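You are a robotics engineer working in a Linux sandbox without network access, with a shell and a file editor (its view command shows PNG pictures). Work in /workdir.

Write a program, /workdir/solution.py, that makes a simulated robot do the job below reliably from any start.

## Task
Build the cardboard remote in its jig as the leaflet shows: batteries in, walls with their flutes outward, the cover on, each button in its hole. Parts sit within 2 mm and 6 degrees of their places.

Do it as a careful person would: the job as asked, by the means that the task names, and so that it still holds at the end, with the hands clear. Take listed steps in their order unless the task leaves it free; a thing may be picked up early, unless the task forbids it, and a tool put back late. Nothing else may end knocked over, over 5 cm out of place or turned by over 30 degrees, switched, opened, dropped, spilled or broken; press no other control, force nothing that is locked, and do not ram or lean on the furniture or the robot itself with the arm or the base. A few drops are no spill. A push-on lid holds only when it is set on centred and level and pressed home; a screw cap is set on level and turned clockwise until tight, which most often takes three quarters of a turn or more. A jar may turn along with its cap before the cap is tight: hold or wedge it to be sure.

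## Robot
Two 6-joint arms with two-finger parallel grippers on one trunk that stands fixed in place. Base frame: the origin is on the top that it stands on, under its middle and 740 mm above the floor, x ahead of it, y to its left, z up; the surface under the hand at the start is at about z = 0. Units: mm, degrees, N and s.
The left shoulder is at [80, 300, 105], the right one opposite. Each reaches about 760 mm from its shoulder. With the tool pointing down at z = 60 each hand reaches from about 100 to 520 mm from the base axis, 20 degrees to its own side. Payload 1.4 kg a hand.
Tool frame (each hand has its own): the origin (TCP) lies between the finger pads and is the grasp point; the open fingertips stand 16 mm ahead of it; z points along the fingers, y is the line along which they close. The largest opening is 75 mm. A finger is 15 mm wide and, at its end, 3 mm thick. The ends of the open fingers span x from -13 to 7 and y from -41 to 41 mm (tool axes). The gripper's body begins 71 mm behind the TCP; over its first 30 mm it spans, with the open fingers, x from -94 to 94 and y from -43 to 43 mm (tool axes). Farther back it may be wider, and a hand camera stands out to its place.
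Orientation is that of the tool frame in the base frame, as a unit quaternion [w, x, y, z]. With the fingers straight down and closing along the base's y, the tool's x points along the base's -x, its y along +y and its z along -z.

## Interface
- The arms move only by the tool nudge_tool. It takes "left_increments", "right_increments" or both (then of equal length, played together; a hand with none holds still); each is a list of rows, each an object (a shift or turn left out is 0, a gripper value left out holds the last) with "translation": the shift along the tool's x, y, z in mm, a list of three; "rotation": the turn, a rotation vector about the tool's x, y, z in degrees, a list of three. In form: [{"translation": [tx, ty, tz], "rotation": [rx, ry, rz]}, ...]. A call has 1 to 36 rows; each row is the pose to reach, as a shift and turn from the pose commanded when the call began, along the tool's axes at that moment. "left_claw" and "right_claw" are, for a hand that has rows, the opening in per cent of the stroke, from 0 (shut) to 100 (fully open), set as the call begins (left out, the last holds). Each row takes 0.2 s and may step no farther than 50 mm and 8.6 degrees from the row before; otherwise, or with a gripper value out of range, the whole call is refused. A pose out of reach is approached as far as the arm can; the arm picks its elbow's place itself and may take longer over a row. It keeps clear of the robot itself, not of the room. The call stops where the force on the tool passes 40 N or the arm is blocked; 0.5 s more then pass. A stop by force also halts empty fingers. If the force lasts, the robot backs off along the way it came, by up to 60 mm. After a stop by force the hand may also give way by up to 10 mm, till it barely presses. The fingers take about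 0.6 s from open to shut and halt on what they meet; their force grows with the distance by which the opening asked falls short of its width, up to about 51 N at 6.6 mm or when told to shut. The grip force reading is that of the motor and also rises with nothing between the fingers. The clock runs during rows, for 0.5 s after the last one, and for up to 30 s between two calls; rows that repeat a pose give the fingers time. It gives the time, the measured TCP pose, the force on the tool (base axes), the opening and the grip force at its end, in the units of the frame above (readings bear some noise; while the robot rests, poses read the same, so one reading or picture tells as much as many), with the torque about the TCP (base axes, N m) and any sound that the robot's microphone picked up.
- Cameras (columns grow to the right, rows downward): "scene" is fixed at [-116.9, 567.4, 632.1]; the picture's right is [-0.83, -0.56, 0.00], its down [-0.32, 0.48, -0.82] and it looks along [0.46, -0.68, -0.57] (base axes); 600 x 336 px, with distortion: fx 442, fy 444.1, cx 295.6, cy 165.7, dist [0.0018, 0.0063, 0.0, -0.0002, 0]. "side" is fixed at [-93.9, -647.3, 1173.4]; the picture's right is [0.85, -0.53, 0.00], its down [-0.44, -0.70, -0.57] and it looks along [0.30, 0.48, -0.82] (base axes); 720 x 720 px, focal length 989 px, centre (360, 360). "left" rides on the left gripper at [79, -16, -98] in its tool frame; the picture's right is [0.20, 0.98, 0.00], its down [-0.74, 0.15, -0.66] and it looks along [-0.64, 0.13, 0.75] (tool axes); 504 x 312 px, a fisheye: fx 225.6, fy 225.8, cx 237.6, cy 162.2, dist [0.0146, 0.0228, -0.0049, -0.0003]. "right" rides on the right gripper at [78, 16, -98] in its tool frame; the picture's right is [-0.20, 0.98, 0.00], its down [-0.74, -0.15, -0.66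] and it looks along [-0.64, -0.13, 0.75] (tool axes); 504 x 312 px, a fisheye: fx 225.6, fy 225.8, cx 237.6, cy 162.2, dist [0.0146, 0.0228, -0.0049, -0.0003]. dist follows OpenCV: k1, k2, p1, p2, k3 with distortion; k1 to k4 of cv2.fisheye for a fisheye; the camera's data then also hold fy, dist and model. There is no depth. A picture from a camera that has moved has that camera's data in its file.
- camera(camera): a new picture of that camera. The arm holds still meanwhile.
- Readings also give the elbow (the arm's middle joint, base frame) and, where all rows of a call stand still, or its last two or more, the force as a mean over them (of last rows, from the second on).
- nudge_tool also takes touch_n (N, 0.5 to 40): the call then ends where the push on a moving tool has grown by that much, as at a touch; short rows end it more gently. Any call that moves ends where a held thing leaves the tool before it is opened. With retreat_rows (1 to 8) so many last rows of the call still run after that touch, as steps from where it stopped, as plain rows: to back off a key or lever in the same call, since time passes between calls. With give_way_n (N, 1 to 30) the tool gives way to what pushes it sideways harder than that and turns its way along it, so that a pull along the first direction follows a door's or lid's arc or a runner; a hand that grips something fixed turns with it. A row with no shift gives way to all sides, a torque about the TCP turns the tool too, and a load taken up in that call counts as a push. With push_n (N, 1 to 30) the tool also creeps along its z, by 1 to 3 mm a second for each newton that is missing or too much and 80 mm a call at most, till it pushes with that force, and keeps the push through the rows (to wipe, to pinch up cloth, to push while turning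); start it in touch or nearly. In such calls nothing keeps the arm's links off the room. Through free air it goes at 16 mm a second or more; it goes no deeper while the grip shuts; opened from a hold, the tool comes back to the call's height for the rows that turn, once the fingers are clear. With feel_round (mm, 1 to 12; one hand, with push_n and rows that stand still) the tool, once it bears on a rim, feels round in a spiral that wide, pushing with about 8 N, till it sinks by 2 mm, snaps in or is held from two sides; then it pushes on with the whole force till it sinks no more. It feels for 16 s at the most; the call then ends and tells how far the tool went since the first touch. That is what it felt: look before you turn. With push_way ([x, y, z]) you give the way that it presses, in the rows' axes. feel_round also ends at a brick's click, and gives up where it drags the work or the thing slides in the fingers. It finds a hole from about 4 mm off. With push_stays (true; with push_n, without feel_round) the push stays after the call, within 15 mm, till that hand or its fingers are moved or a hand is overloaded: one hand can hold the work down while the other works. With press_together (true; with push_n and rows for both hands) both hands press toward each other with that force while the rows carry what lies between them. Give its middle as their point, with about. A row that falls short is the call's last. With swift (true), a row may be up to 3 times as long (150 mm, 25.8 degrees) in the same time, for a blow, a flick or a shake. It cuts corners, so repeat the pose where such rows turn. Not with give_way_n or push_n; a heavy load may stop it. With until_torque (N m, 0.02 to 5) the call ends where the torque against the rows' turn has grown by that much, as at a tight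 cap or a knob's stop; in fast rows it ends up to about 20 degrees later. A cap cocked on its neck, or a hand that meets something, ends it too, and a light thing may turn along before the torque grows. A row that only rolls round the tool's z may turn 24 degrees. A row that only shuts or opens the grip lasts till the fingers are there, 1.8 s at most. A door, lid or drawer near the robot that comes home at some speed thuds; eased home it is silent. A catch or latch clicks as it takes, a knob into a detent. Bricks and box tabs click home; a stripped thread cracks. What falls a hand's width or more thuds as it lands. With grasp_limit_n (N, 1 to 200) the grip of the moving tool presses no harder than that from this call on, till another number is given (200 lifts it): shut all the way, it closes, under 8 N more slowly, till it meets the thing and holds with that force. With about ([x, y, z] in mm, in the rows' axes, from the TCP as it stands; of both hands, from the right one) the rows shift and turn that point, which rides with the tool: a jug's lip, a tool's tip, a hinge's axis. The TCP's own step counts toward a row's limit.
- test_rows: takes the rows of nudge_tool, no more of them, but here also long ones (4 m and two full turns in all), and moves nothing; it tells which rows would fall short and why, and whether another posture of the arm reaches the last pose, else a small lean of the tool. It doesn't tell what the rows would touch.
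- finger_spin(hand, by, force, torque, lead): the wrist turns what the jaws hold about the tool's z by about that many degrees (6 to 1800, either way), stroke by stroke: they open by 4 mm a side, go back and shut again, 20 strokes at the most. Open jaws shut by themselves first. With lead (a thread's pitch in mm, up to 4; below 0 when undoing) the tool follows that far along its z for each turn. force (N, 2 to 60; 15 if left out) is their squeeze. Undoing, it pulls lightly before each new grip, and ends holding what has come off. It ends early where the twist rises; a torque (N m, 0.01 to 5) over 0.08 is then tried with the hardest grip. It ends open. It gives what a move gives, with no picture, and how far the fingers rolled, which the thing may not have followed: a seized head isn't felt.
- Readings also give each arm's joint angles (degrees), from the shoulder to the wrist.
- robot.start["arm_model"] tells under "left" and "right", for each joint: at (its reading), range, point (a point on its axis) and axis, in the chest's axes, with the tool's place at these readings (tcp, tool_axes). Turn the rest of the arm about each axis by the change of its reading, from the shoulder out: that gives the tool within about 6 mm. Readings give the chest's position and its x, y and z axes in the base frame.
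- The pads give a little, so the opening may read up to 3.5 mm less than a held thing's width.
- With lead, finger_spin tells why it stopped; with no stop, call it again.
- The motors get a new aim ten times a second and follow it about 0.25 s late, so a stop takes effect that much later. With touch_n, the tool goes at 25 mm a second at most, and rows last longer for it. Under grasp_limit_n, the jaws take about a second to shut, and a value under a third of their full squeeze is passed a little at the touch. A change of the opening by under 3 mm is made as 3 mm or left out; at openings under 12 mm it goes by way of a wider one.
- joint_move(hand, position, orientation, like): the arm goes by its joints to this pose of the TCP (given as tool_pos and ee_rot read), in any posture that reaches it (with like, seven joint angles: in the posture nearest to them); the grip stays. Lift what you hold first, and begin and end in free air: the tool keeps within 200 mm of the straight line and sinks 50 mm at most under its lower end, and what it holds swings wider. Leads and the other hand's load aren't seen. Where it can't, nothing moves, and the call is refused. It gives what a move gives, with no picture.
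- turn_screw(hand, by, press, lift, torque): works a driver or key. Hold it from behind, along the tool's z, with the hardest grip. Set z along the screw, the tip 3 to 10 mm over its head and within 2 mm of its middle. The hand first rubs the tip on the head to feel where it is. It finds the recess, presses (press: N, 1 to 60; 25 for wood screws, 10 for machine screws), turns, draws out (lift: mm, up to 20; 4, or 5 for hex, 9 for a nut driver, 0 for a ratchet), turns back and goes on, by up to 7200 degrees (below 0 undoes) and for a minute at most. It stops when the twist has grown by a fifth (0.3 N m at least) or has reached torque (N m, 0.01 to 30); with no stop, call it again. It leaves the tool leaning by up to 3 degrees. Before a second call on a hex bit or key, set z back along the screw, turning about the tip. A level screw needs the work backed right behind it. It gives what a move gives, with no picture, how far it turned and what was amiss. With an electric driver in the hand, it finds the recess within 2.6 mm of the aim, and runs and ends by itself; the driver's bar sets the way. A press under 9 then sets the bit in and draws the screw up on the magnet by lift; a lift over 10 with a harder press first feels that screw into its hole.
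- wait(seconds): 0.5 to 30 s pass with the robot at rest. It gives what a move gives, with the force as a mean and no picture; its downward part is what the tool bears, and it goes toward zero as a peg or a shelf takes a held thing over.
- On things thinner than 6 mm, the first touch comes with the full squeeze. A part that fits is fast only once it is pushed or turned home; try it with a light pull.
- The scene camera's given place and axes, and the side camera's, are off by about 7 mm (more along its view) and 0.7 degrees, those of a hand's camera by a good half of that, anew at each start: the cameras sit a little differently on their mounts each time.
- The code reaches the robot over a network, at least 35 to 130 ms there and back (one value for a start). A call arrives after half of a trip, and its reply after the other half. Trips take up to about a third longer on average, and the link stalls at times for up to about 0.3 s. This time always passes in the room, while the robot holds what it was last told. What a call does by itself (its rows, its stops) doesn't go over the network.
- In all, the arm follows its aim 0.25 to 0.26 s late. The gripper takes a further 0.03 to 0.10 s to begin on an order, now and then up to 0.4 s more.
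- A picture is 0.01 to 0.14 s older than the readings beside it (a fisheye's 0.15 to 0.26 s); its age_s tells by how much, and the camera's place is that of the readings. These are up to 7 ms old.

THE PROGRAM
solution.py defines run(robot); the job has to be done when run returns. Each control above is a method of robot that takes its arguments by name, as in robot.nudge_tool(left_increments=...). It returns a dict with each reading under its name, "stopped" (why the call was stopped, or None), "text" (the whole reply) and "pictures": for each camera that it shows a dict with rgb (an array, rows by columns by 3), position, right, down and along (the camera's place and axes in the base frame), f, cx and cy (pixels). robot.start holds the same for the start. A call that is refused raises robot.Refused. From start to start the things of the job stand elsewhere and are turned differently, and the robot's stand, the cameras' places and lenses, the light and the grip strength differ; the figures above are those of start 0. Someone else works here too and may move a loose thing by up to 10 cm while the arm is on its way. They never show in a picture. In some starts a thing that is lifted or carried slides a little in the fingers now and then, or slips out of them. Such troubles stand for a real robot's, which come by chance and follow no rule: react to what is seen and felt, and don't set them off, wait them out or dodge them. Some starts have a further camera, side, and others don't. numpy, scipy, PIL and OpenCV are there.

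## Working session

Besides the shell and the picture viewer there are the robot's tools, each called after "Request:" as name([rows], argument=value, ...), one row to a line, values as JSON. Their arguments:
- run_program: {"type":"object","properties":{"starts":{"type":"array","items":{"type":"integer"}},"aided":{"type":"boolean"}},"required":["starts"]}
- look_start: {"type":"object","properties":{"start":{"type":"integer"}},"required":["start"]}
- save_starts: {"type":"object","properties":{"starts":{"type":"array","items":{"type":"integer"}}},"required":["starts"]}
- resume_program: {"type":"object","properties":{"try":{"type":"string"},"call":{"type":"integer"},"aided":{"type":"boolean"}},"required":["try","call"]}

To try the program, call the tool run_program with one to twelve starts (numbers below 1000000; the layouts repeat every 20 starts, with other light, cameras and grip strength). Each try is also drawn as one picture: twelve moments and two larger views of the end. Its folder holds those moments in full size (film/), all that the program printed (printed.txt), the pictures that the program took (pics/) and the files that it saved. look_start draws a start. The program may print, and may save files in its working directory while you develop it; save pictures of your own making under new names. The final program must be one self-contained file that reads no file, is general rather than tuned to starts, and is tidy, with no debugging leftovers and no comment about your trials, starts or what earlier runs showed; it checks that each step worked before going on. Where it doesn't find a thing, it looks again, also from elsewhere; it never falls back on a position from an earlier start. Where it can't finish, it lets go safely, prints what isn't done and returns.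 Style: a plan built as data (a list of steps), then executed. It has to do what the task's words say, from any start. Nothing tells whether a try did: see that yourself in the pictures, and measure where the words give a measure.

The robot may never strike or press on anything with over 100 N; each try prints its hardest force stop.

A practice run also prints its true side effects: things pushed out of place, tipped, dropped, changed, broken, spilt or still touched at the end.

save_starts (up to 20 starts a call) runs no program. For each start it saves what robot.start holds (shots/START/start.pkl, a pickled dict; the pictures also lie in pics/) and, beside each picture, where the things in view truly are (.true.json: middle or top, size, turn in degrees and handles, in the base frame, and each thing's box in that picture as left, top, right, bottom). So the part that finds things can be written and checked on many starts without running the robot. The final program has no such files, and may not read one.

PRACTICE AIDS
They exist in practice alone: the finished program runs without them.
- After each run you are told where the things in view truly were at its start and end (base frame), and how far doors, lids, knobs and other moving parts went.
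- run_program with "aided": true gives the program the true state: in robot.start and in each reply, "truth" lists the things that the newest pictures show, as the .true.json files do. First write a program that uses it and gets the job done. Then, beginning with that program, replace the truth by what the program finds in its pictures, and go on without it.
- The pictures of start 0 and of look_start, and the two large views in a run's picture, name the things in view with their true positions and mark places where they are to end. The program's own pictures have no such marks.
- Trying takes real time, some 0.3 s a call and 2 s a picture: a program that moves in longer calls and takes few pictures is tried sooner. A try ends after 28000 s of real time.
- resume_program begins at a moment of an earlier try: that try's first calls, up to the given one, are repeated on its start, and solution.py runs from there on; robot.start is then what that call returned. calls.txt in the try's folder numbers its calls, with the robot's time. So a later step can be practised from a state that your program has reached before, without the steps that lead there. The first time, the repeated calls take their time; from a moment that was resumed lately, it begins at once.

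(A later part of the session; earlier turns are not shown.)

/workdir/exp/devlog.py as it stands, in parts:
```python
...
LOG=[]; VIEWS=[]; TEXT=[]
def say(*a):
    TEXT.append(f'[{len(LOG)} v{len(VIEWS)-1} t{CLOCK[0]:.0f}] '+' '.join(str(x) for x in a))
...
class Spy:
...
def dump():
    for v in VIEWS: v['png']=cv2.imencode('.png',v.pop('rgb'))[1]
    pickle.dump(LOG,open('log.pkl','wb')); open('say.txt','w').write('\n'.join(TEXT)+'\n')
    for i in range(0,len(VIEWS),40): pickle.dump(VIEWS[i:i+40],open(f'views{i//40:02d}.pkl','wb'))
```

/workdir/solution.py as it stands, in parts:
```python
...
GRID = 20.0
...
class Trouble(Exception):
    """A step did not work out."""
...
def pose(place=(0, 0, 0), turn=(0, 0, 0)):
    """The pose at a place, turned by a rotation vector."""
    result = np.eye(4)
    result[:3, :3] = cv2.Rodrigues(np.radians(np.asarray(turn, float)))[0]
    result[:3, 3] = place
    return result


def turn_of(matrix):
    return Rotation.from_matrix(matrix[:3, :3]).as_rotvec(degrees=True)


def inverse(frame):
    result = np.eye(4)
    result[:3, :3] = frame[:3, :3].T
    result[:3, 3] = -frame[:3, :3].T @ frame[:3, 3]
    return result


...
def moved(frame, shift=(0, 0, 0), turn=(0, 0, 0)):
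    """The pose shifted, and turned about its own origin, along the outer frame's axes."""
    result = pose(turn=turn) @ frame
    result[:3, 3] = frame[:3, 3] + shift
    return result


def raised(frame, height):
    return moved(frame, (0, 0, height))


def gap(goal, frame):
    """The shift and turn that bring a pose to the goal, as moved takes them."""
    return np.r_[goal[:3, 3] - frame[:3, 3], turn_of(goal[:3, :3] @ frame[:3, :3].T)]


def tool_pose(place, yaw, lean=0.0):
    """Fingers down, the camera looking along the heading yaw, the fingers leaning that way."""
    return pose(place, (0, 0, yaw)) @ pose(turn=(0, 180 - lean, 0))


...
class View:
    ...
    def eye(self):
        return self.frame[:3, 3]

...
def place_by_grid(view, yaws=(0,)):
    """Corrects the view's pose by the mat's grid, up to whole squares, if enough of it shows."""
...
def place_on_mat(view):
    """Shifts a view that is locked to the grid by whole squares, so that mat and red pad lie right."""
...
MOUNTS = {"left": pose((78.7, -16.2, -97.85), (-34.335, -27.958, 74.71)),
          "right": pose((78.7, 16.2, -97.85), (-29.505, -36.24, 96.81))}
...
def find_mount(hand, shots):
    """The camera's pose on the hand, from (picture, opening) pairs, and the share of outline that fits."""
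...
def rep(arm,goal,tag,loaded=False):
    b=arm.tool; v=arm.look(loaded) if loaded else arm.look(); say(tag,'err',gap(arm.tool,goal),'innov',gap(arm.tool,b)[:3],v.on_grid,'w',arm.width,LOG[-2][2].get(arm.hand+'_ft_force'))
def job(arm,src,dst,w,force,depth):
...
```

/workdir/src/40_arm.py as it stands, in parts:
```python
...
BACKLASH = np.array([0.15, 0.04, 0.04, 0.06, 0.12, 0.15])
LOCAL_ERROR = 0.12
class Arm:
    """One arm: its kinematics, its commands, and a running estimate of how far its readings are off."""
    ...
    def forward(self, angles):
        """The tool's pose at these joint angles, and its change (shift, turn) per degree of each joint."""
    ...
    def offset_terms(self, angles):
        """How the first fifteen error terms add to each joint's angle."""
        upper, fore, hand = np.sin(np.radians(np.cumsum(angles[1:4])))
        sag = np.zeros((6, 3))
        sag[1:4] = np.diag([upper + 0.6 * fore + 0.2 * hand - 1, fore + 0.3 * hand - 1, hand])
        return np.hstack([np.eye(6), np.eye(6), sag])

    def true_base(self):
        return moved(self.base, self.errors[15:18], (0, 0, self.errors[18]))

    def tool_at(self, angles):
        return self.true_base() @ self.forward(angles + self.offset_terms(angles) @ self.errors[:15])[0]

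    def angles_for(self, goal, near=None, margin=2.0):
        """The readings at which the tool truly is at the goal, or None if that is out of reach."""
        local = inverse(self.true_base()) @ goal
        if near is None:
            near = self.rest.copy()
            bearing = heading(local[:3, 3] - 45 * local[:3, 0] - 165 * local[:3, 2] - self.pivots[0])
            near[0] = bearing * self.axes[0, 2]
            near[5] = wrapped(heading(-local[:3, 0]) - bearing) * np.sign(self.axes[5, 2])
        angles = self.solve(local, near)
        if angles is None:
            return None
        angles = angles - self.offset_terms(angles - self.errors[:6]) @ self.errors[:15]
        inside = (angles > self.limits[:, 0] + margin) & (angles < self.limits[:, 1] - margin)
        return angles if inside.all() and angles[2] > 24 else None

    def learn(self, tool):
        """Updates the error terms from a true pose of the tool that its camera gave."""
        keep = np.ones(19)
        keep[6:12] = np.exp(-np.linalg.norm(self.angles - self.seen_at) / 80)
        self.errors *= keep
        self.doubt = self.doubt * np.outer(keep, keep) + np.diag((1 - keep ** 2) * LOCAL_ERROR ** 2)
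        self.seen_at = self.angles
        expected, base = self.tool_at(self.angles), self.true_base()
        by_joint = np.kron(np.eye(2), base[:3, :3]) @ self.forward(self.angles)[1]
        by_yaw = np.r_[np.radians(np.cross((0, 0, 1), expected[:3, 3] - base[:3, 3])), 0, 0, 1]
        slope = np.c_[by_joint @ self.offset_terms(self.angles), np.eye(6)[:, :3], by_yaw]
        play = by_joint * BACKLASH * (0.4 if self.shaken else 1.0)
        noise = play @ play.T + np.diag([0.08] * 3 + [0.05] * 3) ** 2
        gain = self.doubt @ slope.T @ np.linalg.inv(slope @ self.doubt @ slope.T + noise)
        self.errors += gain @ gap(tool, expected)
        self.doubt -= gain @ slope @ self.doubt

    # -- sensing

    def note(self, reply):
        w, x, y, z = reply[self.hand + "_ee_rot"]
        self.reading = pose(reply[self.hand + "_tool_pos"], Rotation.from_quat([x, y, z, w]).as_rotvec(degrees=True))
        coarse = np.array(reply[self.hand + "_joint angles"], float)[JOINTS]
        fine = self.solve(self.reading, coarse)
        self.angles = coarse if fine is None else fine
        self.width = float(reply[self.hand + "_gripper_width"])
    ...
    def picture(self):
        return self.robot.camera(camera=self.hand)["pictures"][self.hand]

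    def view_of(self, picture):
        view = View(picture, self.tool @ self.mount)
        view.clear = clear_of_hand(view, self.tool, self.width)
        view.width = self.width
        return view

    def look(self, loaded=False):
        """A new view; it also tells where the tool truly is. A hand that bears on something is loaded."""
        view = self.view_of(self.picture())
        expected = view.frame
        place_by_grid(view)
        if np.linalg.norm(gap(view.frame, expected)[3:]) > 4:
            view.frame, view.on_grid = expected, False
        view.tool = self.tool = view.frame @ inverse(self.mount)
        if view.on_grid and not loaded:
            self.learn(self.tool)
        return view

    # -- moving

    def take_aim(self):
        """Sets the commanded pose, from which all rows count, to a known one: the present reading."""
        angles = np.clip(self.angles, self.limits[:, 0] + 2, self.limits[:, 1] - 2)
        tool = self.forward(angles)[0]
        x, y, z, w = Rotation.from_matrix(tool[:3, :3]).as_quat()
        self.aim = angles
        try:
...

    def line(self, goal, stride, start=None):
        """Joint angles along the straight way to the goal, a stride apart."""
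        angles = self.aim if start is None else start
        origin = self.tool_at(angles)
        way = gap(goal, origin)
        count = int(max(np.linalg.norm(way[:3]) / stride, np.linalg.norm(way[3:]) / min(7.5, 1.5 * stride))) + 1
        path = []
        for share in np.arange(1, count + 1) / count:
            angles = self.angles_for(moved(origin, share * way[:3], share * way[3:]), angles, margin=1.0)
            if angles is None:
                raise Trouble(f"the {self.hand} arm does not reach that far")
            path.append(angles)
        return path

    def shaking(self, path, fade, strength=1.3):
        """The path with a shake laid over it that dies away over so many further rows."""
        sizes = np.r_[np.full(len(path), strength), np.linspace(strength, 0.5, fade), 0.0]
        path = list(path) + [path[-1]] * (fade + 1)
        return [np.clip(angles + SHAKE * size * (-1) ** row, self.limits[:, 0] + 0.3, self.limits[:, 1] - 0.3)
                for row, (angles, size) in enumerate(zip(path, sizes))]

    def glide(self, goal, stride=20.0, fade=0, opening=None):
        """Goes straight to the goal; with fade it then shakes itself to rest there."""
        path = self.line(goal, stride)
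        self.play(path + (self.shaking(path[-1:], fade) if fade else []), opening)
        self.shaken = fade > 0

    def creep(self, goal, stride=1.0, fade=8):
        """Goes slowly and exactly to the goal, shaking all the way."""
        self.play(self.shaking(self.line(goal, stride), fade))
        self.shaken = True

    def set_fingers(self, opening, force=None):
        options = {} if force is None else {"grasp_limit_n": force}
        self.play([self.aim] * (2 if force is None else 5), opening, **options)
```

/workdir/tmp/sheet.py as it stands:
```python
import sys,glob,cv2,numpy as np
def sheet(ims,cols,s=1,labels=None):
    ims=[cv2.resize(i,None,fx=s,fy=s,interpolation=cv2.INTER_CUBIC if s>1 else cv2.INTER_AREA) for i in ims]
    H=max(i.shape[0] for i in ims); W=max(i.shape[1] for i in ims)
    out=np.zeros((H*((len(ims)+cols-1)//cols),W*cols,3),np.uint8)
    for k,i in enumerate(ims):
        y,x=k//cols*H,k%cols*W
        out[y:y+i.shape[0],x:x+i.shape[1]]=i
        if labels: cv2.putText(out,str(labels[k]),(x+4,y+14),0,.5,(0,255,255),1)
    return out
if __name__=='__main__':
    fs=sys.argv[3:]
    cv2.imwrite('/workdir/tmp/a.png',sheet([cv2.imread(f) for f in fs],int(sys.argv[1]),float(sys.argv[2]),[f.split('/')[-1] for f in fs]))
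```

View /workdir/tmp/a.png

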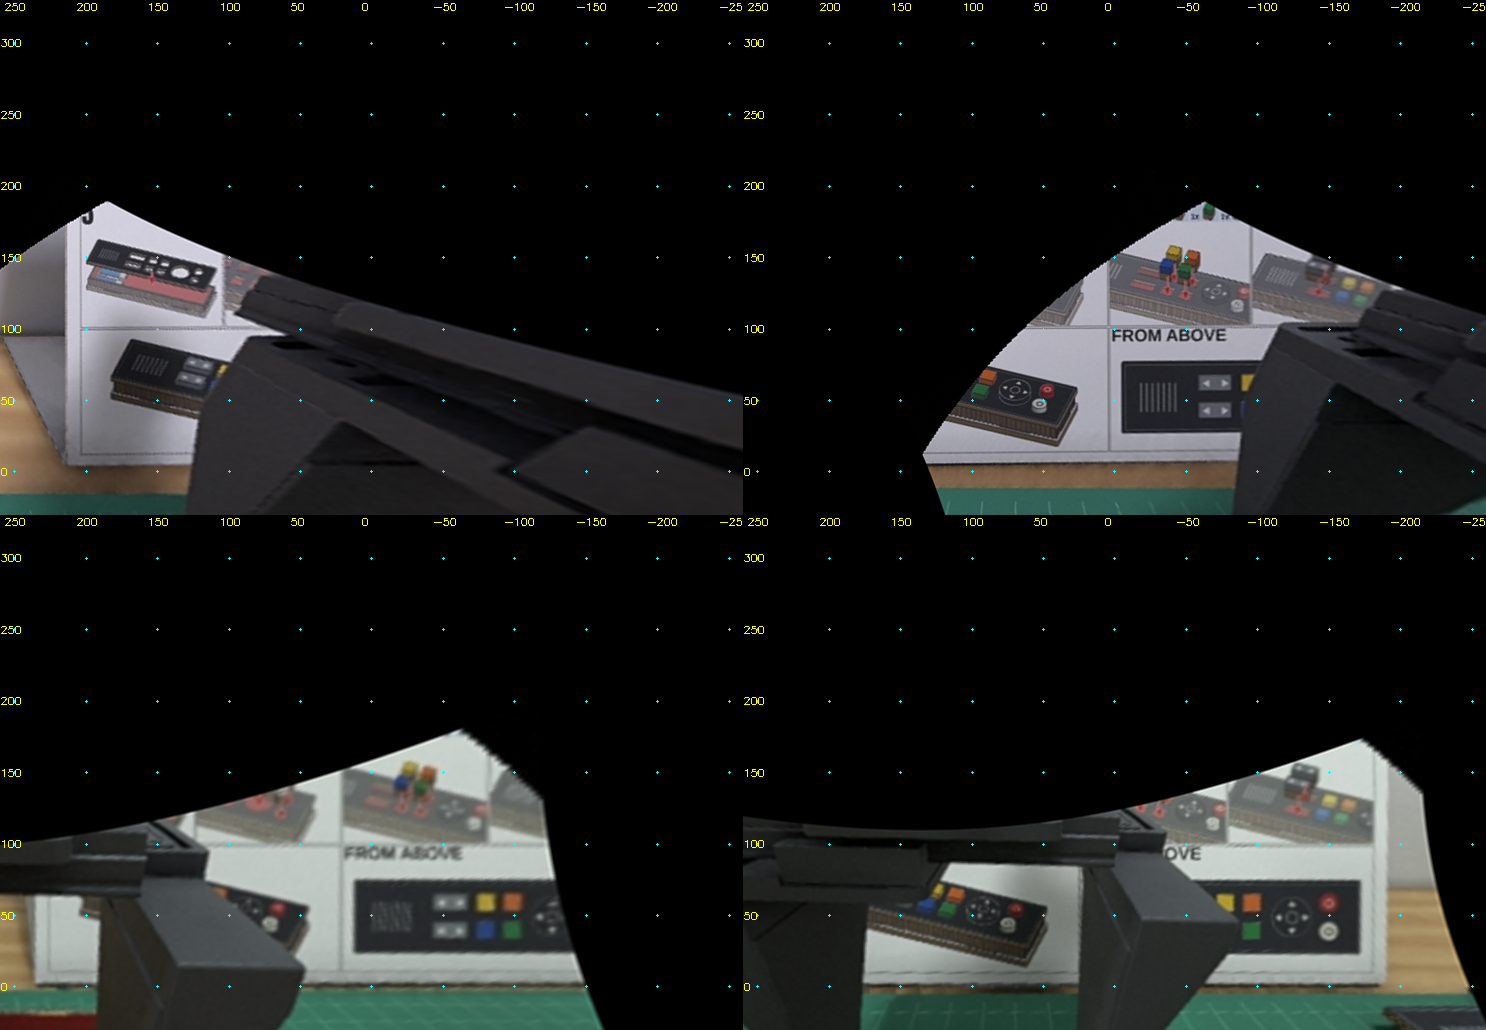

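```bash
cd /workdir && python - <<'E'
import re
s=open('src/40_arm.py').read()
old=s[s.index('    def learn(self, tool):'):s.index('    # -- sensing')]
new='''    def learn(self, tool, loaded=False):
        """Takes in a pose of the tool that the grid gave, and returns it shifted by the likeliest whole squares.

        It returns None for a pose that is too unlikely. A loaded arm bends, and teaches nothing.
        """
        keep = np.ones(19)
        keep[6:12] = np.exp(-np.linalg.norm(self.angles - self.seen_at) / 80)
        self.errors *= keep
        self.doubt = self.doubt * np.outer(keep, keep) + np.diag((1 - keep ** 2) * LOCAL_ERROR ** 2)
        self.seen_at = self.angles
        expected, base = self.tool_at(self.angles), self.true_base()
        by_joint = np.kron(np.eye(2), base[:3, :3]) @ self.forward(self.angles)[1]
        by_yaw = np.r_[np.radians(np.cross((0, 0, 1), expected[:3, 3] - base[:3, 3])), 0, 0, 1]
        slope = np.c_[by_joint @ self.offset_terms(self.angles), np.eye(6)[:, :3], by_yaw]
        play = by_joint * BACKLASH * (0.4 if self.shaken else 1.0)
        spread = slope @ self.doubt @ slope.T + play @ play.T + np.diag([0.08] * 3 + [0.05] * 3) ** 2
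        shifts = GRID * np.array([(x, y, 0, 0, 0, 0) for x in range(-2, 3) for y in range(-2, 3)])
        news = gap(tool, expected) + shifts
        surprise = (news @ np.linalg.inv(spread + np.diag([1.5] * 3 + [0.5] * 3) ** 2) * news).sum(1)
        best = surprise.argmin()
        if surprise[best] > 30:
            return None
        if not loaded:
            gain = self.doubt @ slope.T @ np.linalg.inv(spread)
            self.errors += gain @ news[best]
            self.doubt -= gain @ slope @ self.doubt
        return moved(tool, shifts[best, :3])

'''
s=s.replace(old,new)
old=s[s.index('    def look(self'):s.index('    # -- moving')]
new='''    def look(self, loaded=False):
        """A new view; it also tells where the tool truly is. A hand that bears on something is loaded."""
        view = self.view_of(self.picture())
        place_by_grid(view)
        tool = self.learn(view.frame @ inverse(self.mount), loaded) if view.on_grid else None
        view.on_grid = tool is not None
        view.tool = self.tool = tool if view.on_grid else self.tool
        view.frame = view.tool @ self.mount
        return view

'''
s=s.replace(old,new)
old=s[s.index('    def line(self'):s.index('    def shaking')]
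new='''    def through(self, goals, start=None):
        """The joint angles for these poses, one after the other."""
        path = [self.aim if start is None else start]
        for goal in goals:
            path.append(self.angles_for(goal, path[-1], margin=0.5))
            if path[-1] is None:
                raise Trouble(f"the {self.hand} arm does not reach that far")
        return path[1:]

    def line(self, goal, stride, start=None):
        """Joint angles along the straight way to the goal, a stride apart."""
        origin = self.tool_at(self.aim if start is None else start)
        way = gap(goal, origin)
        count = int(max(np.linalg.norm(way[:3]) / stride, np.linalg.norm(way[3:]) / min(7.5, 1.5 * stride))) + 1
        return self.through([moved(origin, share * way[:3], share * way[3:])
                             for share in np.arange(1, count + 1) / count], start)

    def swing(self, goal, stride, start=None):
        """Joint angles on an even way to the goal, on which the tool does not sink below its ends."""
        first, last = self.aim if start is None else start, self.angles_for(goal, margin=0.5)
        if last is None:
            raise Trouble(f"the {self.hand} arm does not reach that far")
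        heights = np.linspace(self.tool_at(first)[2, 3], goal[2, 3], 41)
        fine = np.linspace(first, last, 41)
        for angles, height in zip(fine[1:-1], heights[1:-1]):
            angles[1] += (height - self.tool_at(angles)[2, 3]) / self.forward(angles)[1][2, 1]
        tools = [self.forward(angles)[0] for angles in fine]
        steps = np.array([gap(after, before) for before, after in zip(tools[:-1], tools[1:])])
        rows = np.r_[0, np.maximum(np.linalg.norm(steps[:, :3], axis=1) / stride,
                                   np.linalg.norm(steps[:, 3:], axis=1) / 7.5).cumsum()]
        count = int(rows[-1]) + 3
        speeds = np.minimum(np.minimum(np.arange(1, count + 1), np.arange(count, 0, -1)), 3)
        marks = rows[-1] * speeds.cumsum() / speeds.sum()
        return list(np.stack([np.interp(marks, rows, joint) for joint in fine.T], 1))

'''
s=s.replace(old,new)
s=s.replace("return angles if inside.all() and angles[2] > 24 else None","return angles if inside.all() and angles[2] > 18 + 4 * margin else None")
open('src/40_arm.py','w').write(s)
E
cat > exp/e2.py <<'E'
PAD=pose((0,0,-11))
def setup(arm):
    arm.take_aim()
    arm.glide(tool_pose((240,arm.side*260,130),-arm.side*30),30)
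    shots=[(arm.picture(),arm.width)]
    arm.set_fingers(45); shots.append((arm.picture(),arm.width)); shots.append((arm.robot.start['pictures'][arm.hand],75.))
    arm.mount,fit=find_mount(arm.hand,shots); say('mount',gap(arm.mount,MOUNTS[arm.hand]),fit)
    arm.base=pose((-340,-50,0)); arm.tool=arm.tool_at(arm.angles)
    view=arm.view_of(shots[1][0]); place_by_grid(view); ok=place_on_mat(view)
    tool=view.frame@inverse(arm.mount); arm.base=moved(arm.base,gap(tool,arm.tool)[:3]*(1,1,0)); arm.learn(tool); say(view.on_grid,ok,arm.base[:3,3]); arm.tool=arm.tool_at(arm.angles)
    arm.home=arm.aim
    s=arm.side
    for p,yaw,lean in (((-60,s*300,110),0,0),((-60,s*130,100),0,0),((-20,s*120,100),-s*90,0),((60,s*230,100),-s*90,0),((90,s*280,100),0,0),((0,s*340,100),s*70,0)):
        for l in (0,10,20):
            g=tool_pose(p,yaw,l)
            if arm.angles_for(g) is not None:
                arm.play(arm.swing(g,30),0); arm.shaken=False; rep(arm,g,'survey'); break
    park(arm)
def park(arm): arm.play(arm.swing(arm.true_base()@tool_pose((230,arm.side*340,110),0),30))
def rep(arm,goal,tag,loaded=False):
    b=arm.tool; v=arm.look(loaded) if loaded else arm.look(); say(tag,'err',gap(arm.tool,goal),'innov',gap(arm.tool,b)[:3],'' if v.on_grid else 'NOGRID','w',arm.width,LOG[-2][2].get(arm.hand+'_ft_force'))
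def spiral(centre,radius,rows):
    t=np.arange(1,rows+1)/rows; r=radius*np.sqrt(t); a=np.sqrt(t)*rows*.8
    return [moved(centre,(x,y,0)) for x,y in zip(r*np.cos(a),r*np.sin(a))]
def job(arms,name,p0,yaws0,p1,yaws1,w,force,rim,stop,up):
    best=None
    for lean in (0,10,20,30,35,40):
        for arm in arms:
            for y0 in yaws0:
                src=tool_pose(p0,y0,lean)@PAD; a0=arm.angles_for(src,margin=3)
                if a0 is None or arm.angles_for(raised(src,max(30,p1[2]+up-p0[2])),margin=2) is None: continue
                for y1 in yaws1:
                    dst=tool_pose(p1,y1,lean)@PAD; a1=arm.angles_for(dst,margin=3)
                    if a1 is None or arm.angles_for(raised(dst,up),margin=2) is None: continue
                    c=abs(a0[5])+abs(a1[5])
                    if best is None or c<best[0]: best=(c,arm,src,dst,lean,y0,y1)
        if best: break
    if not best: say(name,'no reach'); return
    _,arm,src,dst=best[:4]; say('====',name,arm.hand,best[4:])
    if LAST and LAST[0] is not arm: park(LAST[0])
    LAST[:]=[arm]
    path=arm.swing(raised(src,max(30,p1[2]+up-p0[2]-10)),30); arm.play(path+arm.shaking(arm.line(raised(src,20),5,path[-1]),4),w+10); arm.shaken=True; rep(arm,raised(src,20),'above')
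    arm.creep(src,3); rep(arm,src,'at')
    arm.set_fingers(0,force); rep(arm,src,'shut',True)
    off=inverse(src)@arm.tool; t=turn_of(off); off=pose(off[:3,3]*(1,0,1),(0,t[1],0)); dst=dst@off
    path=arm.shaking(arm.line(raised(src,9),3),0); path+=arm.line(raised(src,max(30,p1[2]+up-p0[2])),10,path[-1]); path+=arm.swing(raised(dst,up),20,path[-1])
    arm.play(path); arm.shaken=False; rep(arm,raised(dst,up),'over')
    arm.creep(raised(dst,rim+3),3); rep(arm,raised(dst,rim+3),'hover')
    arm.creep(raised(dst,rim-2),.5); rep(arm,raised(dst,rim),'direct',True)
    for radius,press in ((1.5,2),(2.5,2),(3.5,3)):
        if gap(arm.tool,dst)[2]<rim-1.2: break
        c=raised(dst,rim-press); arm.play(arm.shaking(arm.through(spiral(c,radius,30)+[c]),4)); rep(arm,raised(dst,rim),f'spiral{radius}',True)
    arm.creep(raised(dst,stop),1,4); rep(arm,dst,'down',True)
    if stop<0:
        if gap(arm.tool,dst)[2]>.7: arm.creep(raised(dst,-15),1,4); rep(arm,dst,'push',True)
        arm.creep(dst,2,2)
    arm.set_fingers(w+5); rep(arm,dst,'open',True)
    path=arm.shaking(arm.line(raised(dst,14),3),0); path+=arm.line(raised(dst,up),10,path[-1]); arm.play(path); arm.shaken=False; rep(arm,raised(dst,up),'left')
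    near=sorted(arm.robot.truth,key=lambda t:np.linalg.norm(np.array(t['centre'])-JIG-p1))[0]; say('truth',near['name'],np.array(near['centre'])-JIG,near['yaw'],near['tilt'],near['foot_top_z'])
LAST=[]; JIG=np.zeros(3)
def run(robot):
    robot=Spy(robot)
    try:
        T={(t['name'],tuple(t['centre'])):t for t in robot.truth}
        JIG[:2]=np.array([t for t in robot.truth if 'cover' in t['name']][0]['centre'][:2])-(65,-235)
        L,R=Arm(robot,'left'),Arm(robot,'right'); setup(R); T.update({(t['name'],tuple(t['centre'])):t for t in robot.truth}); setup(L)
        job([L],'batt',(-65,170,18.2),[-90],(10.3,69.5,21.7),[-90],10.4,15,4,-3,25)
        job([L],'batt',(-113,170,18.2),[-90],(-10.3,69.5,21.7),[-90],10.4,15,4,-3,25)
        job([L],'long',(60,235,29),[-90],(24.3,0,29.5),[-90],4,15,4,-3,34)
        job([L],'long',(-5,235,29),[-90],(-24.3,0,29.5),[-90],4,15,4,-3,34)
        job([L],'short',(-85,250,29),[0],(0,-100.3,29.5),[0],4,15,4,-3,32)
        job([L],'short',(-85,310,29),[0],(0,100.3,29.5),[0],4,15,4,-3,32)
        job([R],'cover',(65,-235,22.2),[90],(0,0,34.7),[90],58,12,5,-3,25)
        goals={'arrow':[(0,-51)],'round':[(-11,-80),(11,-80)],'square':[(-11,1),(11,1),(-11,-20),(11,-20)],'bar':[(-11,29),(11,29)]}
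        for k,w in (('arrow',30),('round',14),('square',13),('bar',12)):
            for t,g in zip([t for t in T.values() if t['name']==k+' button' and t['tilt']<3],goals[k]):
                p=np.array(t['centre'])-JIG; st=180 if k=='bar' else 90
                job([R,L],k,(p[0],p[1],26),[t['yaw']+a for a in range(0,360,st)],(*g,39.2),[90+a for a in range(0,360,st)],w,12,15.6,4.5,30)
        park(LAST[0])
    except Exception: say(traceback.format_exc())
    dump()
E
cat src/[0-4]*.py exp/devlog.py exp/e2.py > solution.py; python -c "import ast;ast.parse(open('solution.py').read())"
cat > tmp/t14.py <<'E'
from dv import *
import time
class R: pass
r=R(); r.start=pickle.load(open('shots/0/start.pkl','rb'))
L=Arm(r,'left'); L.aim=L.angles
for g in (tool_pose((300,100,60),-90),tool_pose((389,-155,66),0,40),tool_pose((200,340,60),70,0),tool_pose((200,341,60),70,0)):
    t=time.time(); p=L.swing(g,30); T=[L.forward(a)[0] for a in [L.aim]+p]; d=np.array([gap(a,b) for a,b in zip(T[1:],T[:-1])])
    print(len(p),time.time()-t,np.linalg.norm(d[:,:3],axis=1).max(),np.linalg.norm(d[:,3:],axis=1).max(),np.array([t[2,3] for t in T]).round()); L.aim=p[-1]
E
python tmp/t14.py
```

```text
15 0.01742863655090332 18.08864424202897 6.9232269326191105 [122. 120. 117. 112. 107. 103.  98.  93.  88.  84.  79.  74.  69.  65.  62.  60.]
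16 0.017818689346313477 20.331552134976356 7.124370551093836 [60. 60. 60. 61. 61. 62. 62. 63. 63. 64. 64. 64. 65. 65. 66. 66. 66.]
25 0.020925283432006836 28.854105776896542 5.342376293107746 [66. 66. 66. 66. 65. 65. 65. 65. 65. 64. 64. 64. 64. 63. 63. 63. 63. 62. 62. 62. 62. 61. 61. 61. 60. 60.]
3 0.016159534454345703 0.5000004622912929 4.122589987831724e-05 [60. 60. 60. 60.]
```

Request:
run_program(starts=[9,0,2], aided=true)

```text
start 9: the program ran to its end; ended at 641 s after 350 calls; force stops 0; side effects: none; picture: runs/009_start9/film.png
truly, at the start (base frame, mm): long wall middle [399.0, 230.0, 21.0], turned 90.0 degrees; long wall middle [334.0, 230.0, 21.0], turned -90.0 degrees; short wall middle [254.0, 245.0, 21.0], turned 0.0 degrees; short wall middle [254.0, 305.0, 21.0], turned 180.0 degrees; battery middle [274.0, 165.0, 16.0], turned -137.0 degrees; battery middle [226.0, 165.0, 16.0], turned -137.0 degrees; keypad cover middle [404.0, -240.0, 20.0], turned -90.0 degrees; round button middle [268.0, -92.0, 18.0], turned 26.0 degrees; round button middle [348.0, -353.0, 18.0], turned -100.0 degrees; arrow button middle [289.0, -323.0, 18.0], turned -113.0 degrees; square button middle [460.0, -230.0, 18.0], turned -156.0 degrees; square button middle [274.0, 33.0, 18.0], turned 94.0 degrees; square button middle [275.0, -247.0, 18.0], turned -169.0 degrees; square button middle [337.0, -324.0, 18.0], turned 177.0 degrees; bar button middle [269.0, -191.0, 18.0], turned 104.0 degrees; bar button middle [273.0, -11.0, 18.0], turned 19.0 degrees
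truly, at the end (base frame, mm): long wall middle [364.0, -5.0, 20.0], turned 90.0 degrees; long wall middle [314.0, -5.0, 20.0], turned -90.0 degrees; short wall middle [339.0, -106.0, 20.0], turned 0.0 degrees; short wall middle [338.0, 95.0, 20.0], turned 180.0 degrees; battery middle [348.0, 65.0, 20.0], turned -180.0 degrees; battery middle [328.0, 66.0, 20.0], turned -180.0 degrees; keypad cover middle [338.0, -5.0, 30.0], turned -90.0 degrees; round button middle [327.0, -85.0, 31.0], turned 0.0 degrees; round button middle [349.0, -85.0, 31.0], turned -90.0 degrees; arrow button middle [339.0, -56.0, 31.0], turned -89.0 degrees; square button middle [327.0, -4.0, 31.0], turned -90.0 degrees; square button middle [349.0, -4.0, 31.0], turned 90.0 degrees; square button middle [327.0, -25.0, 31.0], turned -90.0 degrees; square button middle [349.0, -25.0, 31.0], turned -90.0 degrees; bar button middle [327.0, 24.0, 31.0], turned 90.0 degrees; bar button middle [348.0, 25.0, 31.0], turned -90.0 degrees

start 0: the program ran to its end; ended at 597 s after 339 calls; force stops 0; side effects: none; picture: runs/009_start0/film.png
truly, at the start (base frame, mm): long wall middle [449.0, 180.0, 21.0], turned 90.0 degrees; long wall middle [384.0, 180.0, 21.0], turned -90.0 degrees; short wall middle [304.0, 195.0, 21.0], turned 0.0 degrees; short wall middle [304.0, 255.0, 21.0], turned 180.0 degrees; battery middle [324.0, 115.0, 16.0], turned -135.0 degrees; battery middle [276.0, 115.0, 16.0], turned -135.0 degrees; keypad cover middle [454.0, -290.0, 20.0], turned -90.0 degrees; round button middle [329.0, -206.0, 18.0], turned -111.0 degrees; round button middle [301.0, -175.0, 18.0], turned 59.0 degrees; arrow button middle [323.0, -342.0, 18.0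], turned -109.0 degrees; square button middle [304.0, 1.0, 18.0], turned 77.0 degrees; square button middle [295.0, -37.0, 18.0], turned 163.0 degrees; square button middle [335.0, -149.0, 18.0], turned -6.0 degrees; square button middle [517.0, -314.0, 18.0], turned -96.0 degrees; bar button middle [354.0, -276.0, 18.0], turned -18.0 degrees; bar button middle [379.0, -352.0, 18.0], turned -65.0 degrees
truly, at the end (base frame, mm): long wall middle [413.0, -54.0, 20.0], turned 90.0 degrees; long wall middle [365.0, -54.0, 20.0], turned -90.0 degrees; short wall middle [390.0, -155.0, 20.0], turned 0.0 degrees; short wall middle [389.0, 46.0, 20.0], turned -180.0 degrees; battery middle [399.0, 15.0, 20.0], turned -105.0 degrees; battery middle [379.0, 15.0, 20.0], turned -105.0 degrees; keypad cover middle [462.0, -291.0, 20.0], turned -90.0 degrees; round button middle [329.0, -206.0, 18.0], turned -111.0 degrees; round button middle [308.0, -187.0, 15.0], turned 67.0 degrees; arrow button middle [320.0, -338.0, 18.0], turned -105.0 degrees; square button middle [272.0, 8.0, 18.0], turned 77.0 degrees; square button middle [295.0, -37.0, 18.0], turned 163.0 degrees; square button middle [335.0, -149.0, 18.0], turned -6.0 degrees; square button middle [502.0, -313.0, 15.0], turned -96.0 degrees; bar button middle [353.0, -275.0, 18.0], turned -16.0 degrees; bar button middle [366.0, -358.0, 14.0], turned -65.0 degrees

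start 2: the program ran to its end; ended at 657 s after 358 calls; force stops 0; side effects: none; picture: runs/009_start2/film.png
truly, at the start (base frame, mm): long wall middle [449.0, 280.0, 21.0], turned 90.0 degrees; long wall middle [384.0, 280.0, 21.0], turned -90.0 degrees; short wall middle [304.0, 295.0, 21.0], turned 0.0 degrees; short wall middle [304.0, 355.0, 21.0], turned 180.0 degrees; battery middle [324.0, 215.0, 16.0], turned -138.0 degrees; battery middle [276.0, 215.0, 16.0], turned -138.0 degrees; keypad cover middle [454.0, -190.0, 20.0], turned -90.0 degrees; round button middle [335.0, 108.0, 18.0], turned -85.0 degrees; round button middle [350.0, -206.0, 18.0], turned 68.0 degrees; arrow button middle [384.0, -155.0, 18.0], turned -140.0 degrees; square button middle [518.0, -185.0, 18.0], turned 122.0 degrees; square button middle [325.0, 146.0, 18.0], turned -82.0 degrees; square button middle [393.0, -235.0, 18.0], turned 32.0 degrees; square button middle [321.0, -45.0, 18.0], turned 61.0 degrees; bar button middle [359.0, -298.0, 18.0], turned 10.0 degrees; bar button middle [330.0, 53.0, 18.0], turned 52.0 degrees
truly, at the end (base frame, mm): long wall middle [416.0, 44.0, 21.0], turned 90.0 degrees; long wall middle [364.0, 44.0, 20.0], turned -90.0 degrees; short wall middle [389.0, -56.0, 20.0], turned -1.0 degrees; short wall middle [389.0, 145.0, 20.0], turned 180.0 degrees; battery middle [399.0, 113.0, 20.0], turned -173.0 degrees; battery middle [378.0, 113.0, 20.0], turned -125.0 degrees; keypad cover middle [390.0, 45.0, 30.0], turned -90.0 degrees; round button middle [379.0, -35.0, 31.0], turned -180.0 degrees; round button middle [401.0, -35.0, 31.0], turned -180.0 degrees; arrow button middle [390.0, -6.0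, 31.0], turned 180.0 degrees; square button middle [379.0, 46.0, 31.0], turned -180.0 degrees; square button middle [401.0, 46.0, 31.0], turned -90.0 degrees; square button middle [379.0, 25.0, 31.0], turned 90.0 degrees; square button middle [398.0, 25.0, 39.0], turned 90.0 degrees; bar button middle [378.0, 74.0, 31.0], turned 90.0 degrees; bar button middle [401.0, 74.0, 31.0], turned 90.0 degrees
```

```bash
cd /workdir; grep -v "open err\|left err\| at err\|over err" runs/009_start9/say.txt | cut -c1-150 | head -130
```

```text
[5 v-1 t4] mount [ 6.19  2.38 -6.15 -0.12  0.14 -0.22] 0.8023255813953488
[5 v-1 t4] True True [-339.73    6.92    0.  ]
[7 v0 t6] survey err [-5.33  2.34  0.73  0.9   0.55  1.26] innov [-1.79  0.49  0.13]  w 0.0 [-2.1, 1.3, 0.0]
[9 v1 t9] survey err [-3.55 -6.03 -0.01 -0.39  0.8  -0.18] innov [-0.16 -2.04 -1.21]  w 0.0 [-2.8, -3.6, -1.1]
[11 v2 t12] survey err [-1.06 -2.16 -1.22  0.02 -0.1  -0.8 ] innov [-0.08 -0.38 -0.86]  w 0.0 [-2.6, -2.4, -1.6]
[13 v3 t15] survey err [-2.19  2.83  1.67  0.32 -0.9   0.21] innov [0.26 2.18 0.8 ]  w 0.0 [-2.4, -0.1, -0.7]
[15 v4 t18] survey err [ 0.03  2.7   1.43  0.14 -0.06  0.86] innov [1.28 1.33 0.39]  w 0.0 [-2.4, 1.2, -1.2]
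[17 v5 t21] survey err [ 0.15  0.51 -2.3   0.61  0.77  0.8 ] innov [ 0.04 -0.63 -0.22]  w 0.0 [2.8, 0.4, -0.3]
[23 v5 t29] mount [-3.75  2.05 -1.93 -0.35 -0.1  -0.19] 0.9147286821705426
[23 v5 t29] True True [-339.07    5.92    0.  ]
[25 v6 t31] survey err [-4.86 -2.1   0.33  0.18  0.51 -1.11] innov [-0.22 -1.27  0.61]  w 0.0 [-2.1, -0.6, -1.2]
[27 v7 t33] survey err [-1.53  3.99  0.41  0.48  0.39  0.12] innov [ 1.39 -0.21 -1.51]  w 0.0 [-2.7, 3.4, -2.0]
[29 v8 t37] survey err [ 0.46  1.48  0.92 -0.01 -0.39  0.95] innov [ 0.63  0.21 -0.38]  w 0.0 [-3.4, 3.7, -1.5]
[31 v9 t39] survey err [-3.09 -2.34  2.91  0.22 -0.23  0.06] innov [-0.53 -1.76  0.76]  w 0.0 [-4.8, 0.6, -2.6]
[33 v10 t43] survey err [-2.47 -1.46  2.11 -0.08 -0.29 -1.07] innov [-0.28 -0.24  0.88]  w 0.0 [-3.4, 0.2, -2.3]
[35 v11 t46] survey err [ 0.01 -2.23 -0.96  0.06  0.39 -0.61] innov [-0.84 -0.65 -0.34]  w 0.0 [4.5, 0.7, 2.0]
[36 v11 t49] ==== batt left (0, -90, -90)
[38 v12 t54] above err [ 0.53 -0.36 -0.27  0.36 -0.06  0.17] innov [ 0.58  0.02 -0.52]  w 20.1 [0.4, -0.5, 0.4]
[42 v14 t60] shut err [-0.66  0.75 -0.32  0.14  0.    0.01] innov [-0.06 -0.2  -0.02]  w 9.5 [-1.0, 0.9, 0.1]
[48 v17 t73] direct err [-1.05  0.31 -2.46  0.1   0.15 -0.29] innov [-0.13 -0.72  0.06]  w 9.5 [-1.3, 2.0, -0.6]
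[50 v18 t76] down err [-0.52 -0.17 -0.07 -0.08 -0.21 -0.07] innov [-0.3   0.11 -0.06]  w 9.5 [-0.2, 0.4, 1.2]
[55 v20 t81] truth battery [10. 69. 20.] -162.0 90 [15.0, 25.0]
[55 v20 t81] ==== batt left (0, -90, -90)
[57 v21 t85] above err [-0.74  0.03 -0.74  0.13 -0.05  0.14] innov [0.04 0.09 0.09]  w 20.7 [-1.4, 2.3, -0.9]
[61 v23 t91] shut err [-0.79 -0.28 -0.87  0.13 -0.02 -0.25] innov [-0.15 -0.32  0.04]  w 9.9 [-1.0, 1.0, -1.1]
[67 v26 t104] direct err [-0.85  0.86 -2.69  0.13  0.32 -0.02] innov [ 0.33  0.44 -0.04]  w 9.9 [-2.5, 1.8, -1.3]
[69 v27 t107] down err [ 0.52 -0.01  0.02 -0.03 -0.26  0.04] innov [ 0.11  0.59 -0.16]  w 9.9 [2.4, -1.2, 1.0]
[74 v29 t113] truth battery [-11.  70.  20.] -101.0 90 [15.0, 25.0]
[74 v29 t113] ==== long left (0, -90, -90)
[76 v30 t117] above err [-1.25 -0.42  0.97 -0.31  0.28  0.07] innov [0.33 0.31 1.31]  w 15.6 [-2.0, -0.1, -0.3]
[80 v32 t124] shut err [ 0.03 -1.11 -0.53 -0.12  0.05 -0.  ] innov [-0.21 -0.3  -0.03]  w 3.7 [0.6, -0.5, 0.3]
[86 v35 t138] direct err [-0.11 -0.36 -2.77 -0.08 -0.17 -0.07] innov [0.03 0.19 0.05]  w 3.7 [1.8, -1.8, 0.5]
[88 v36 t141] down err [-0.18  0.28 -1.89 -0.06 -0.26  0.11] innov [ 0.56  0.54 -0.3 ]  w 3.7 [0.6, 0.1, -0.2]
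[93 v38 t147] truth long wall [24.  0. 20.] 90.0 0 [9.0, 31.0]
[93 v38 t147] ==== long left (0, -90, -90)
[95 v39 t151] above err [ 0.12 -1.61 -0.14 -0.29 -0.03 -0.13] innov [-0.39 -1.22  0.31]  w 13.6 [-0.6, -0.4, -0.4]
[99 v41 t157] shut err [-0.45  0.65 -0.23 -0.07  0.13  0.11] innov [0.13 0.3  0.17]  w 3.7 [-1.3, 0.4, 0.1]
[105 v44 t171] direct err [ 0.33  0.3  -1.96 -0.06 -0.04 -0.08] innov [0.42 0.54 0.3 ]  w 3.7 [-2.0, 1.9, -0.1]
[107 v45 t174] down err [ 0.15 -0.41 -1.98 -0.1  -0.06 -0.02] innov [-0.15  0.12 -0.23]  w 3.7 [2.3, -3.5, 0.9]
[112 v47 t180] truth long wall [-24.   0.  20.] -90.0 0 [9.0, 31.0]
[112 v47 t180] ==== short left (20, 0, 0)
[114 v48 t185] above err [-1.21 -0.44  0.53 -0.34  0.09 -0.48] innov [-1.33 -0.39  0.6 ]  w 14.6 [0.2, 0.0, 1.1]
[118 v50 t191] shut err [ 0.16  0.11 -0.52 -0.06  0.05  0.05] innov [-0.07 -0.11 -0.01]  w 3.7 [0.5, 0.8, -0.2]
[124 v53 t207] direct err [ 2.08 -2.18  9.23 -1.   -1.34 -0.12] innov [-0.44 -0.3  -0.05]  w 3.7 [3.0, -4.1, 4.5]
[126 v54 t215] spiral1.5 err [ 2.06 -2.41  9.23 -1.31 -1.32 -0.11] innov [0.04 0.07 0.34]  w 3.7 [-4.3, 7.1, 0.4]
[128 v55 t223] spiral2.5 err [ 0.07  0.09 -1.33  0.02 -0.09  0.04] innov [ 0.03  0.19 -0.2 ]  w 3.7 [0.9, -0.2, 0.1]
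[130 v56 t226] down err [ 0.22 -0.05 -0.04 -0.29 -0.52  0.01] innov [ 0.28 -0.56  0.22]  w 3.7 [-5.7, 8.6, -2.7]
[135 v58 t231] truth short wall [  -1. -100.   20.] 0.0 0 [9.0, 31.0]
[135 v58 t231] ==== short left (0, 0, 0)
[137 v59 t237] above err [ 0.95 -1.69  1.15 -0.69  0.17  0.05] innov [ 0.48 -1.16  1.11]  w 14.6 [-1.1, 0.2, 0.0]
[141 v61 t243] shut err [ 0.17 -0.29 -0.53 -0.19  0.04 -0.05] innov [-0.02  0.18  0.05]  w 3.7 [0.0, -0.2, -0.6]
[147 v64 t257] direct err [-1.49  0.95  9.46 -0.66 -0.23 -0.  ] innov [0.13 0.31 0.2 ]  w 3.7 [1.5, -1.2, 5.2]
[149 v65 t265] spiral1.5 err [-1.56  0.5   9.29 -0.47 -0.01 -0.08] innov [-0.04  0.27  0.25]  w 3.7 [0.4, 0.3, 5.5]
[151 v66 t273] spiral2.5 err [-1.83  0.38  9.19 -0.79 -0.05 -0.03] innov [-0.02  0.16  0.35]  w 3.7 [-4.1, 3.0, 2.9]
[153 v67 t281] spiral3.5 err [-1.84  0.08  8.92 -0.64 -0.24 -0.03] innov [-0.12  0.17  0.27]  w 3.7 [-0.3, 0.2, 6.1]
[155 v68 t284] down err [-1.35  0.08 12.16 -0.93 -0.41 -0.1 ] innov [0.17 0.17 0.41]  w 3.7 [-0.6, 0.5, 7.6]
[157 v69 t288] push err [ 0.94 -0.13  2.21 -1.23 -0.73  0.07] innov [0.41 0.2  0.67]  w 3.7 [1.7, -0.4, 9.1]
[162 v71 t294] truth short wall [ -2. 100.  27.] 180.0 22 [9.0, 46.0]
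[162 v71 t294] ==== cover right (0, 90, 90)
[165 v72 t302] above err [-0.35 -1.07  0.76 -0.18 -0.18 -0.15] innov [-0.57 -0.78  0.3 ]  w 68.0 [-0.2, -0.1, 0.8]
[169 v74 t309] shut err [-0.53 -0.05 -0.28 -0.03  0.04  0.01] innov [ 0.12 -0.33  0.  ]  w 57.8 [-0.1, 0.9, 0.4]
[175 v77 t322] direct err [-0.71 -0.89 -1.84 -0.18 -0.04  0.05] innov [0.18 0.06 0.23]  w 57.8 [-3.1, -4.9, -0.8]
[177 v78 t325] down err [-0.37 -1.04 -1.83 -0.11 -0.25 -0.14] innov [ 0.87 -0.75  0.39]  w 57.8 [-0.8, -0.8, 1.1]
[182 v80 t331] truth keypad cover [-1. -1. 30.] -90.0 0 [26.0, 35.0]
[182 v80 t331] ==== arrow right (0, -23.0, 360)
[184 v81 t337] above err [-0.33  1.93  0.97  0.53 -0.04  0.25] innov [-0.    1.6   1.08]  w 38.8 [-0.6, -0.1, -0.9]
[188 v83 t344] shut err [-0.84  0.36 -0.7   0.08  0.03  0.23] innov [-0.    0.03  0.04]  w 28.9 [-1.4, 0.7, 0.4]
[194 v86 t358] direct err [-0.98  0.17 -3.37 -0.24 -0.14  0.42] innov [-0.45  0.47 -0.03]  w 28.9 [-1.8, -0.9, -1.5]
[196 v87 t362] down err [-0.25 -0.11  4.14 -0.21 -0.13  0.2 ] innov [-0.26  0.41 -0.04]  w 28.9 [-1.4, -0.4, -0.6]
[200 v89 t365] truth arrow button [  0. -51.  31.] -90.0 0 [21.0, 41.0]
[200 v89 t365] ==== round right (0, 26.0, 360)
[202 v90 t369] above err [-0.71 -1.06 -1.77 -0.52  0.14  0.15] innov [-0.1  -0.11 -1.04]  w 25.2 [-1.8, -1.6, -0.9]
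[206 v92 t375] shut err [-0.26 -0.69 -0.17 -0.3  -0.03 -0.08] innov [ 0.08 -0.13  0.04]  w 12.9 [-2.0, -1.0, 0.0]
[212 v95 t387] direct err [-0.71 -0.49 -2.   -0.15  0.06  0.06] innov [ 0.17 -0.3  -0.13]  w 12.9 [-2.0, -1.7, -1.7]
[214 v96 t391] down err [-0.4  -0.65  4.58 -0.21 -0.03  0.04] innov [ 0.34 -0.22  0.04]  w 12.9 [-1.1, -2.1, -0.8]
[218 v98 t394] truth round button [-11. -81.  31.] 0.0 0 [21.0, 41.0]
[218 v98 t394] ==== round right (0, -10.0, 360)
[220 v99 t399] above err [-0.53  1.09  1.35  0.52 -0.22  0.02] innov [-0.3   0.38  0.69]  w 23.8 [0.4, -0.5, -0.4]
[224 v101 t406] shut err [ 0.11  0.89  0.54  0.18 -0.12  0.27] innov [0.17 0.32 0.01]  w 12.9 [0.0, 0.0, 0.1]
[230 v104 t419] direct err [-0.2   0.55 -2.66 -0.17 -0.09  0.22] innov [-0.11  0.42  0.21]  w 12.9 [0.9, 0.8, 1.0]
[232 v105 t423] down err [-0.47 -0.3   5.05 -0.12 -0.19  0.15] innov [-0.03 -0.    0.2 ]  w 12.9 [-0.7, -0.6, -1.0]
[236 v107 t426] truth round button [ 11. -80.  31.] -90.0 0 [21.0, 41.0]
[236 v107 t426] ==== square right (0, 24.0, 90)
[238 v108 t431] above err [-1.79  1.34  8.47  0.28 -0.65  0.34] innov [-0.6   1.38  2.38]  w 22.8 [-8.2, -1.2, -0.8]
[242 v110 t437] shut err [-1.07 -0.95  5.76 -0.19 -0.41  0.05] innov [ 0.06 -0.68 -0.03]  w 12.2 [-0.3, -0.5, 2.4]
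[248 v113 t450] direct err [-1.22 -0.42 -0.92 -0.15 -0.16  0.28] innov [-0.64  0.68  0.67]  w 12.2 [-1.9, -2.9, -1.4]
[250 v114 t458] spiral1.5 err [-1.41 -0.85 -1.24 -0.29  0.01  0.02] innov [-0.22 -0.07  0.63]  w 12.2 [0.3, -0.2, -1.0]
[252 v115 t462] down err [-0.53  0.13  5.44 -0.06 -0.06  0.17] innov [ 0.24 -0.3   0.49]  w 12.2 [2.6, 3.0, 0.3]
[256 v117 t466] truth square button [-12.   1.  31.] -90.0 0 [21.0, 41.0]
[256 v117 t466] ==== square right (0, 94.0, 90)
[258 v118 t469] above err [-0.8  -1.28  0.99 -0.42  0.02  0.12] innov [-0.86 -0.37 -0.55]  w 23.5 [-1.2, 0.2, -2.0]
[262 v120 t476] shut err [-0.5  -0.69  0.36 -0.04 -0.11  0.14] innov [-0.35  0.44  0.13]  w 12.6 [-1.4, -2.1, -1.2]
[268 v123 t488] direct err [-1.29 -0.68 -2.92 -0.2   0.19  0.22] innov [ 0.16  0.69 -0.07]  w 12.6 [-3.9, -3.9, -1.9]
[270 v124 t492] down err [-0.65  0.23  5.08  0.06 -0.04  0.13] innov [ 0.16  0.36 -0.01]  w 12.6 [-3.8, -3.8, -0.6]
[274 v126 t495] truth square button [10.  1. 31.] 90.0 0 [21.0, 41.0]
[274 v126 t495] ==== square right (0, 11.0, 90)
[276 v127 t500] above err [-0.48  0.92  0.38  0.13  0.21 -0.04] innov [0.4  1.5  0.62]  w 23.5 [0.3, -0.1, 0.4]
[280 v129 t507] shut err [-0.52 -0.9   0.28 -0.19  0.05 -0.11] innov [-0.01 -0.39  0.07]  w 12.9 [-0.7, -0.6, -0.9]
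[286 v132 t520] direct err [-0.64 -0.97 -3.19 -0.31  0.04  0.25] innov [-0.37  0.21 -0.09]  w 12.9 [0.9, 0.2, -0.4]
[288 v133 t524] down err [-0.08 -0.54  4.76 -0.07 -0.07  0.21] innov [-0.35  0.11  0.12]  w 12.9 [-1.3, -2.0, -0.3]
[292 v135 t527] truth square button [-12. -21.  31.] -90.0 0 [21.0, 41.0]
[292 v135 t527] ==== square right (0, 357.0, 90)
[294 v136 t533] above err [-0.97  2.22  1.    0.53  0.06  0.22] innov [0.05 1.12 1.33]  w 22.8 [1.4, -0.7, -0.1]
[298 v138 t539] shut err [-0.   -0.07  0.13  0.07 -0.04 -0.04] innov [-0.11 -0.27 -0.01]  w 12.6 [0.1, 0.0, 0.6]
[304 v141 t553] direct err [-1.32 -0.7  -3.39 -0.19  0.15  0.01] innov [ 0.16  0.08 -0.04]  w 12.6 [1.3, 0.9, -0.6]
[306 v142 t557] down err [ 0.54 -0.75  5.4   0.01 -0.08 -0.04] innov [ 0.46 -0.51  0.02]  w 12.6 [-0.9, 0.0, -0.2]
[310 v144 t561] truth square button [ 12. -21.  31.] -90.0 0 [21.0, 41.0]
[310 v144 t561] ==== bar right (0, 104.0, 90)
[312 v145 t565] above err [-1.13  0.96 -0.25 -0.04  0.08  0.04] innov [-0.65  0.64 -0.6 ]  w 21.8 [-0.6, -0.7, -0.9]
[316 v147 t571] shut err [-0.62 -0.68  1.01 -0.16  0.05 -0.04] innov [ 0.04 -0.13  0.01]  w 11.2 [-1.0, -0.8, 0.0]
[322 v150 t585] direct err [-0.46 -0.01 -0.71 -0.33 -0.04  0.17] innov [ 0.15 -0.15  0.08]  w 11.2 [-1.0, -2.1, -0.5]
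[324 v151 t593] spiral1.5 err [-0.4  -0.99 -1.48 -0.3   0.03  0.13] innov [ 0.51 -0.53 -0.01]  w 11.2 [-3.7, -3.8, -0.9]
[326 v152 t596] down err [-0.09 -0.81  5.03 -0.04  0.01  0.1 ] innov [-0.01 -0.15  0.07]  w 11.2 [0.7, 0.8, 0.4]
[330 v154 t600] truth bar button [-11.  28.  31.] 90.0 0 [21.0, 41.0]
[330 v154 t600] ==== bar left (0, 19.0, 270)
[333 v155 t609] above err [-0.16  1.24 -0.79  0.34 -0.05 -0.06] innov [ 0.4   0.54 -0.66]  w 21.8 [-2.8, 2.4, -0.3]
[337 v157 t616] shut err [-1.37  0.35 -0.68  0.27  0.09 -0.31] innov [ 0.04 -0.18  0.02]  w 11.2 [-1.7, 1.0, 0.5]
[343 v160 t630] direct err [-1.12  1.28 -2.27  0.08  0.24 -0.05] innov [0.18 0.26 0.17]  w 11.2 [-0.3, 0.0, 0.0]
[345 v161 t633] down err [-1.57  0.66  2.65  0.06  0.23 -0.01] innov [ 0.21 -0.63 -0.02]  w 11.2 [-4.8, 4.9, -2.6]
[349 v163 t637] truth bar button [ 9. 30. 31.] -90.0 0 [21.0, 41.0]
```

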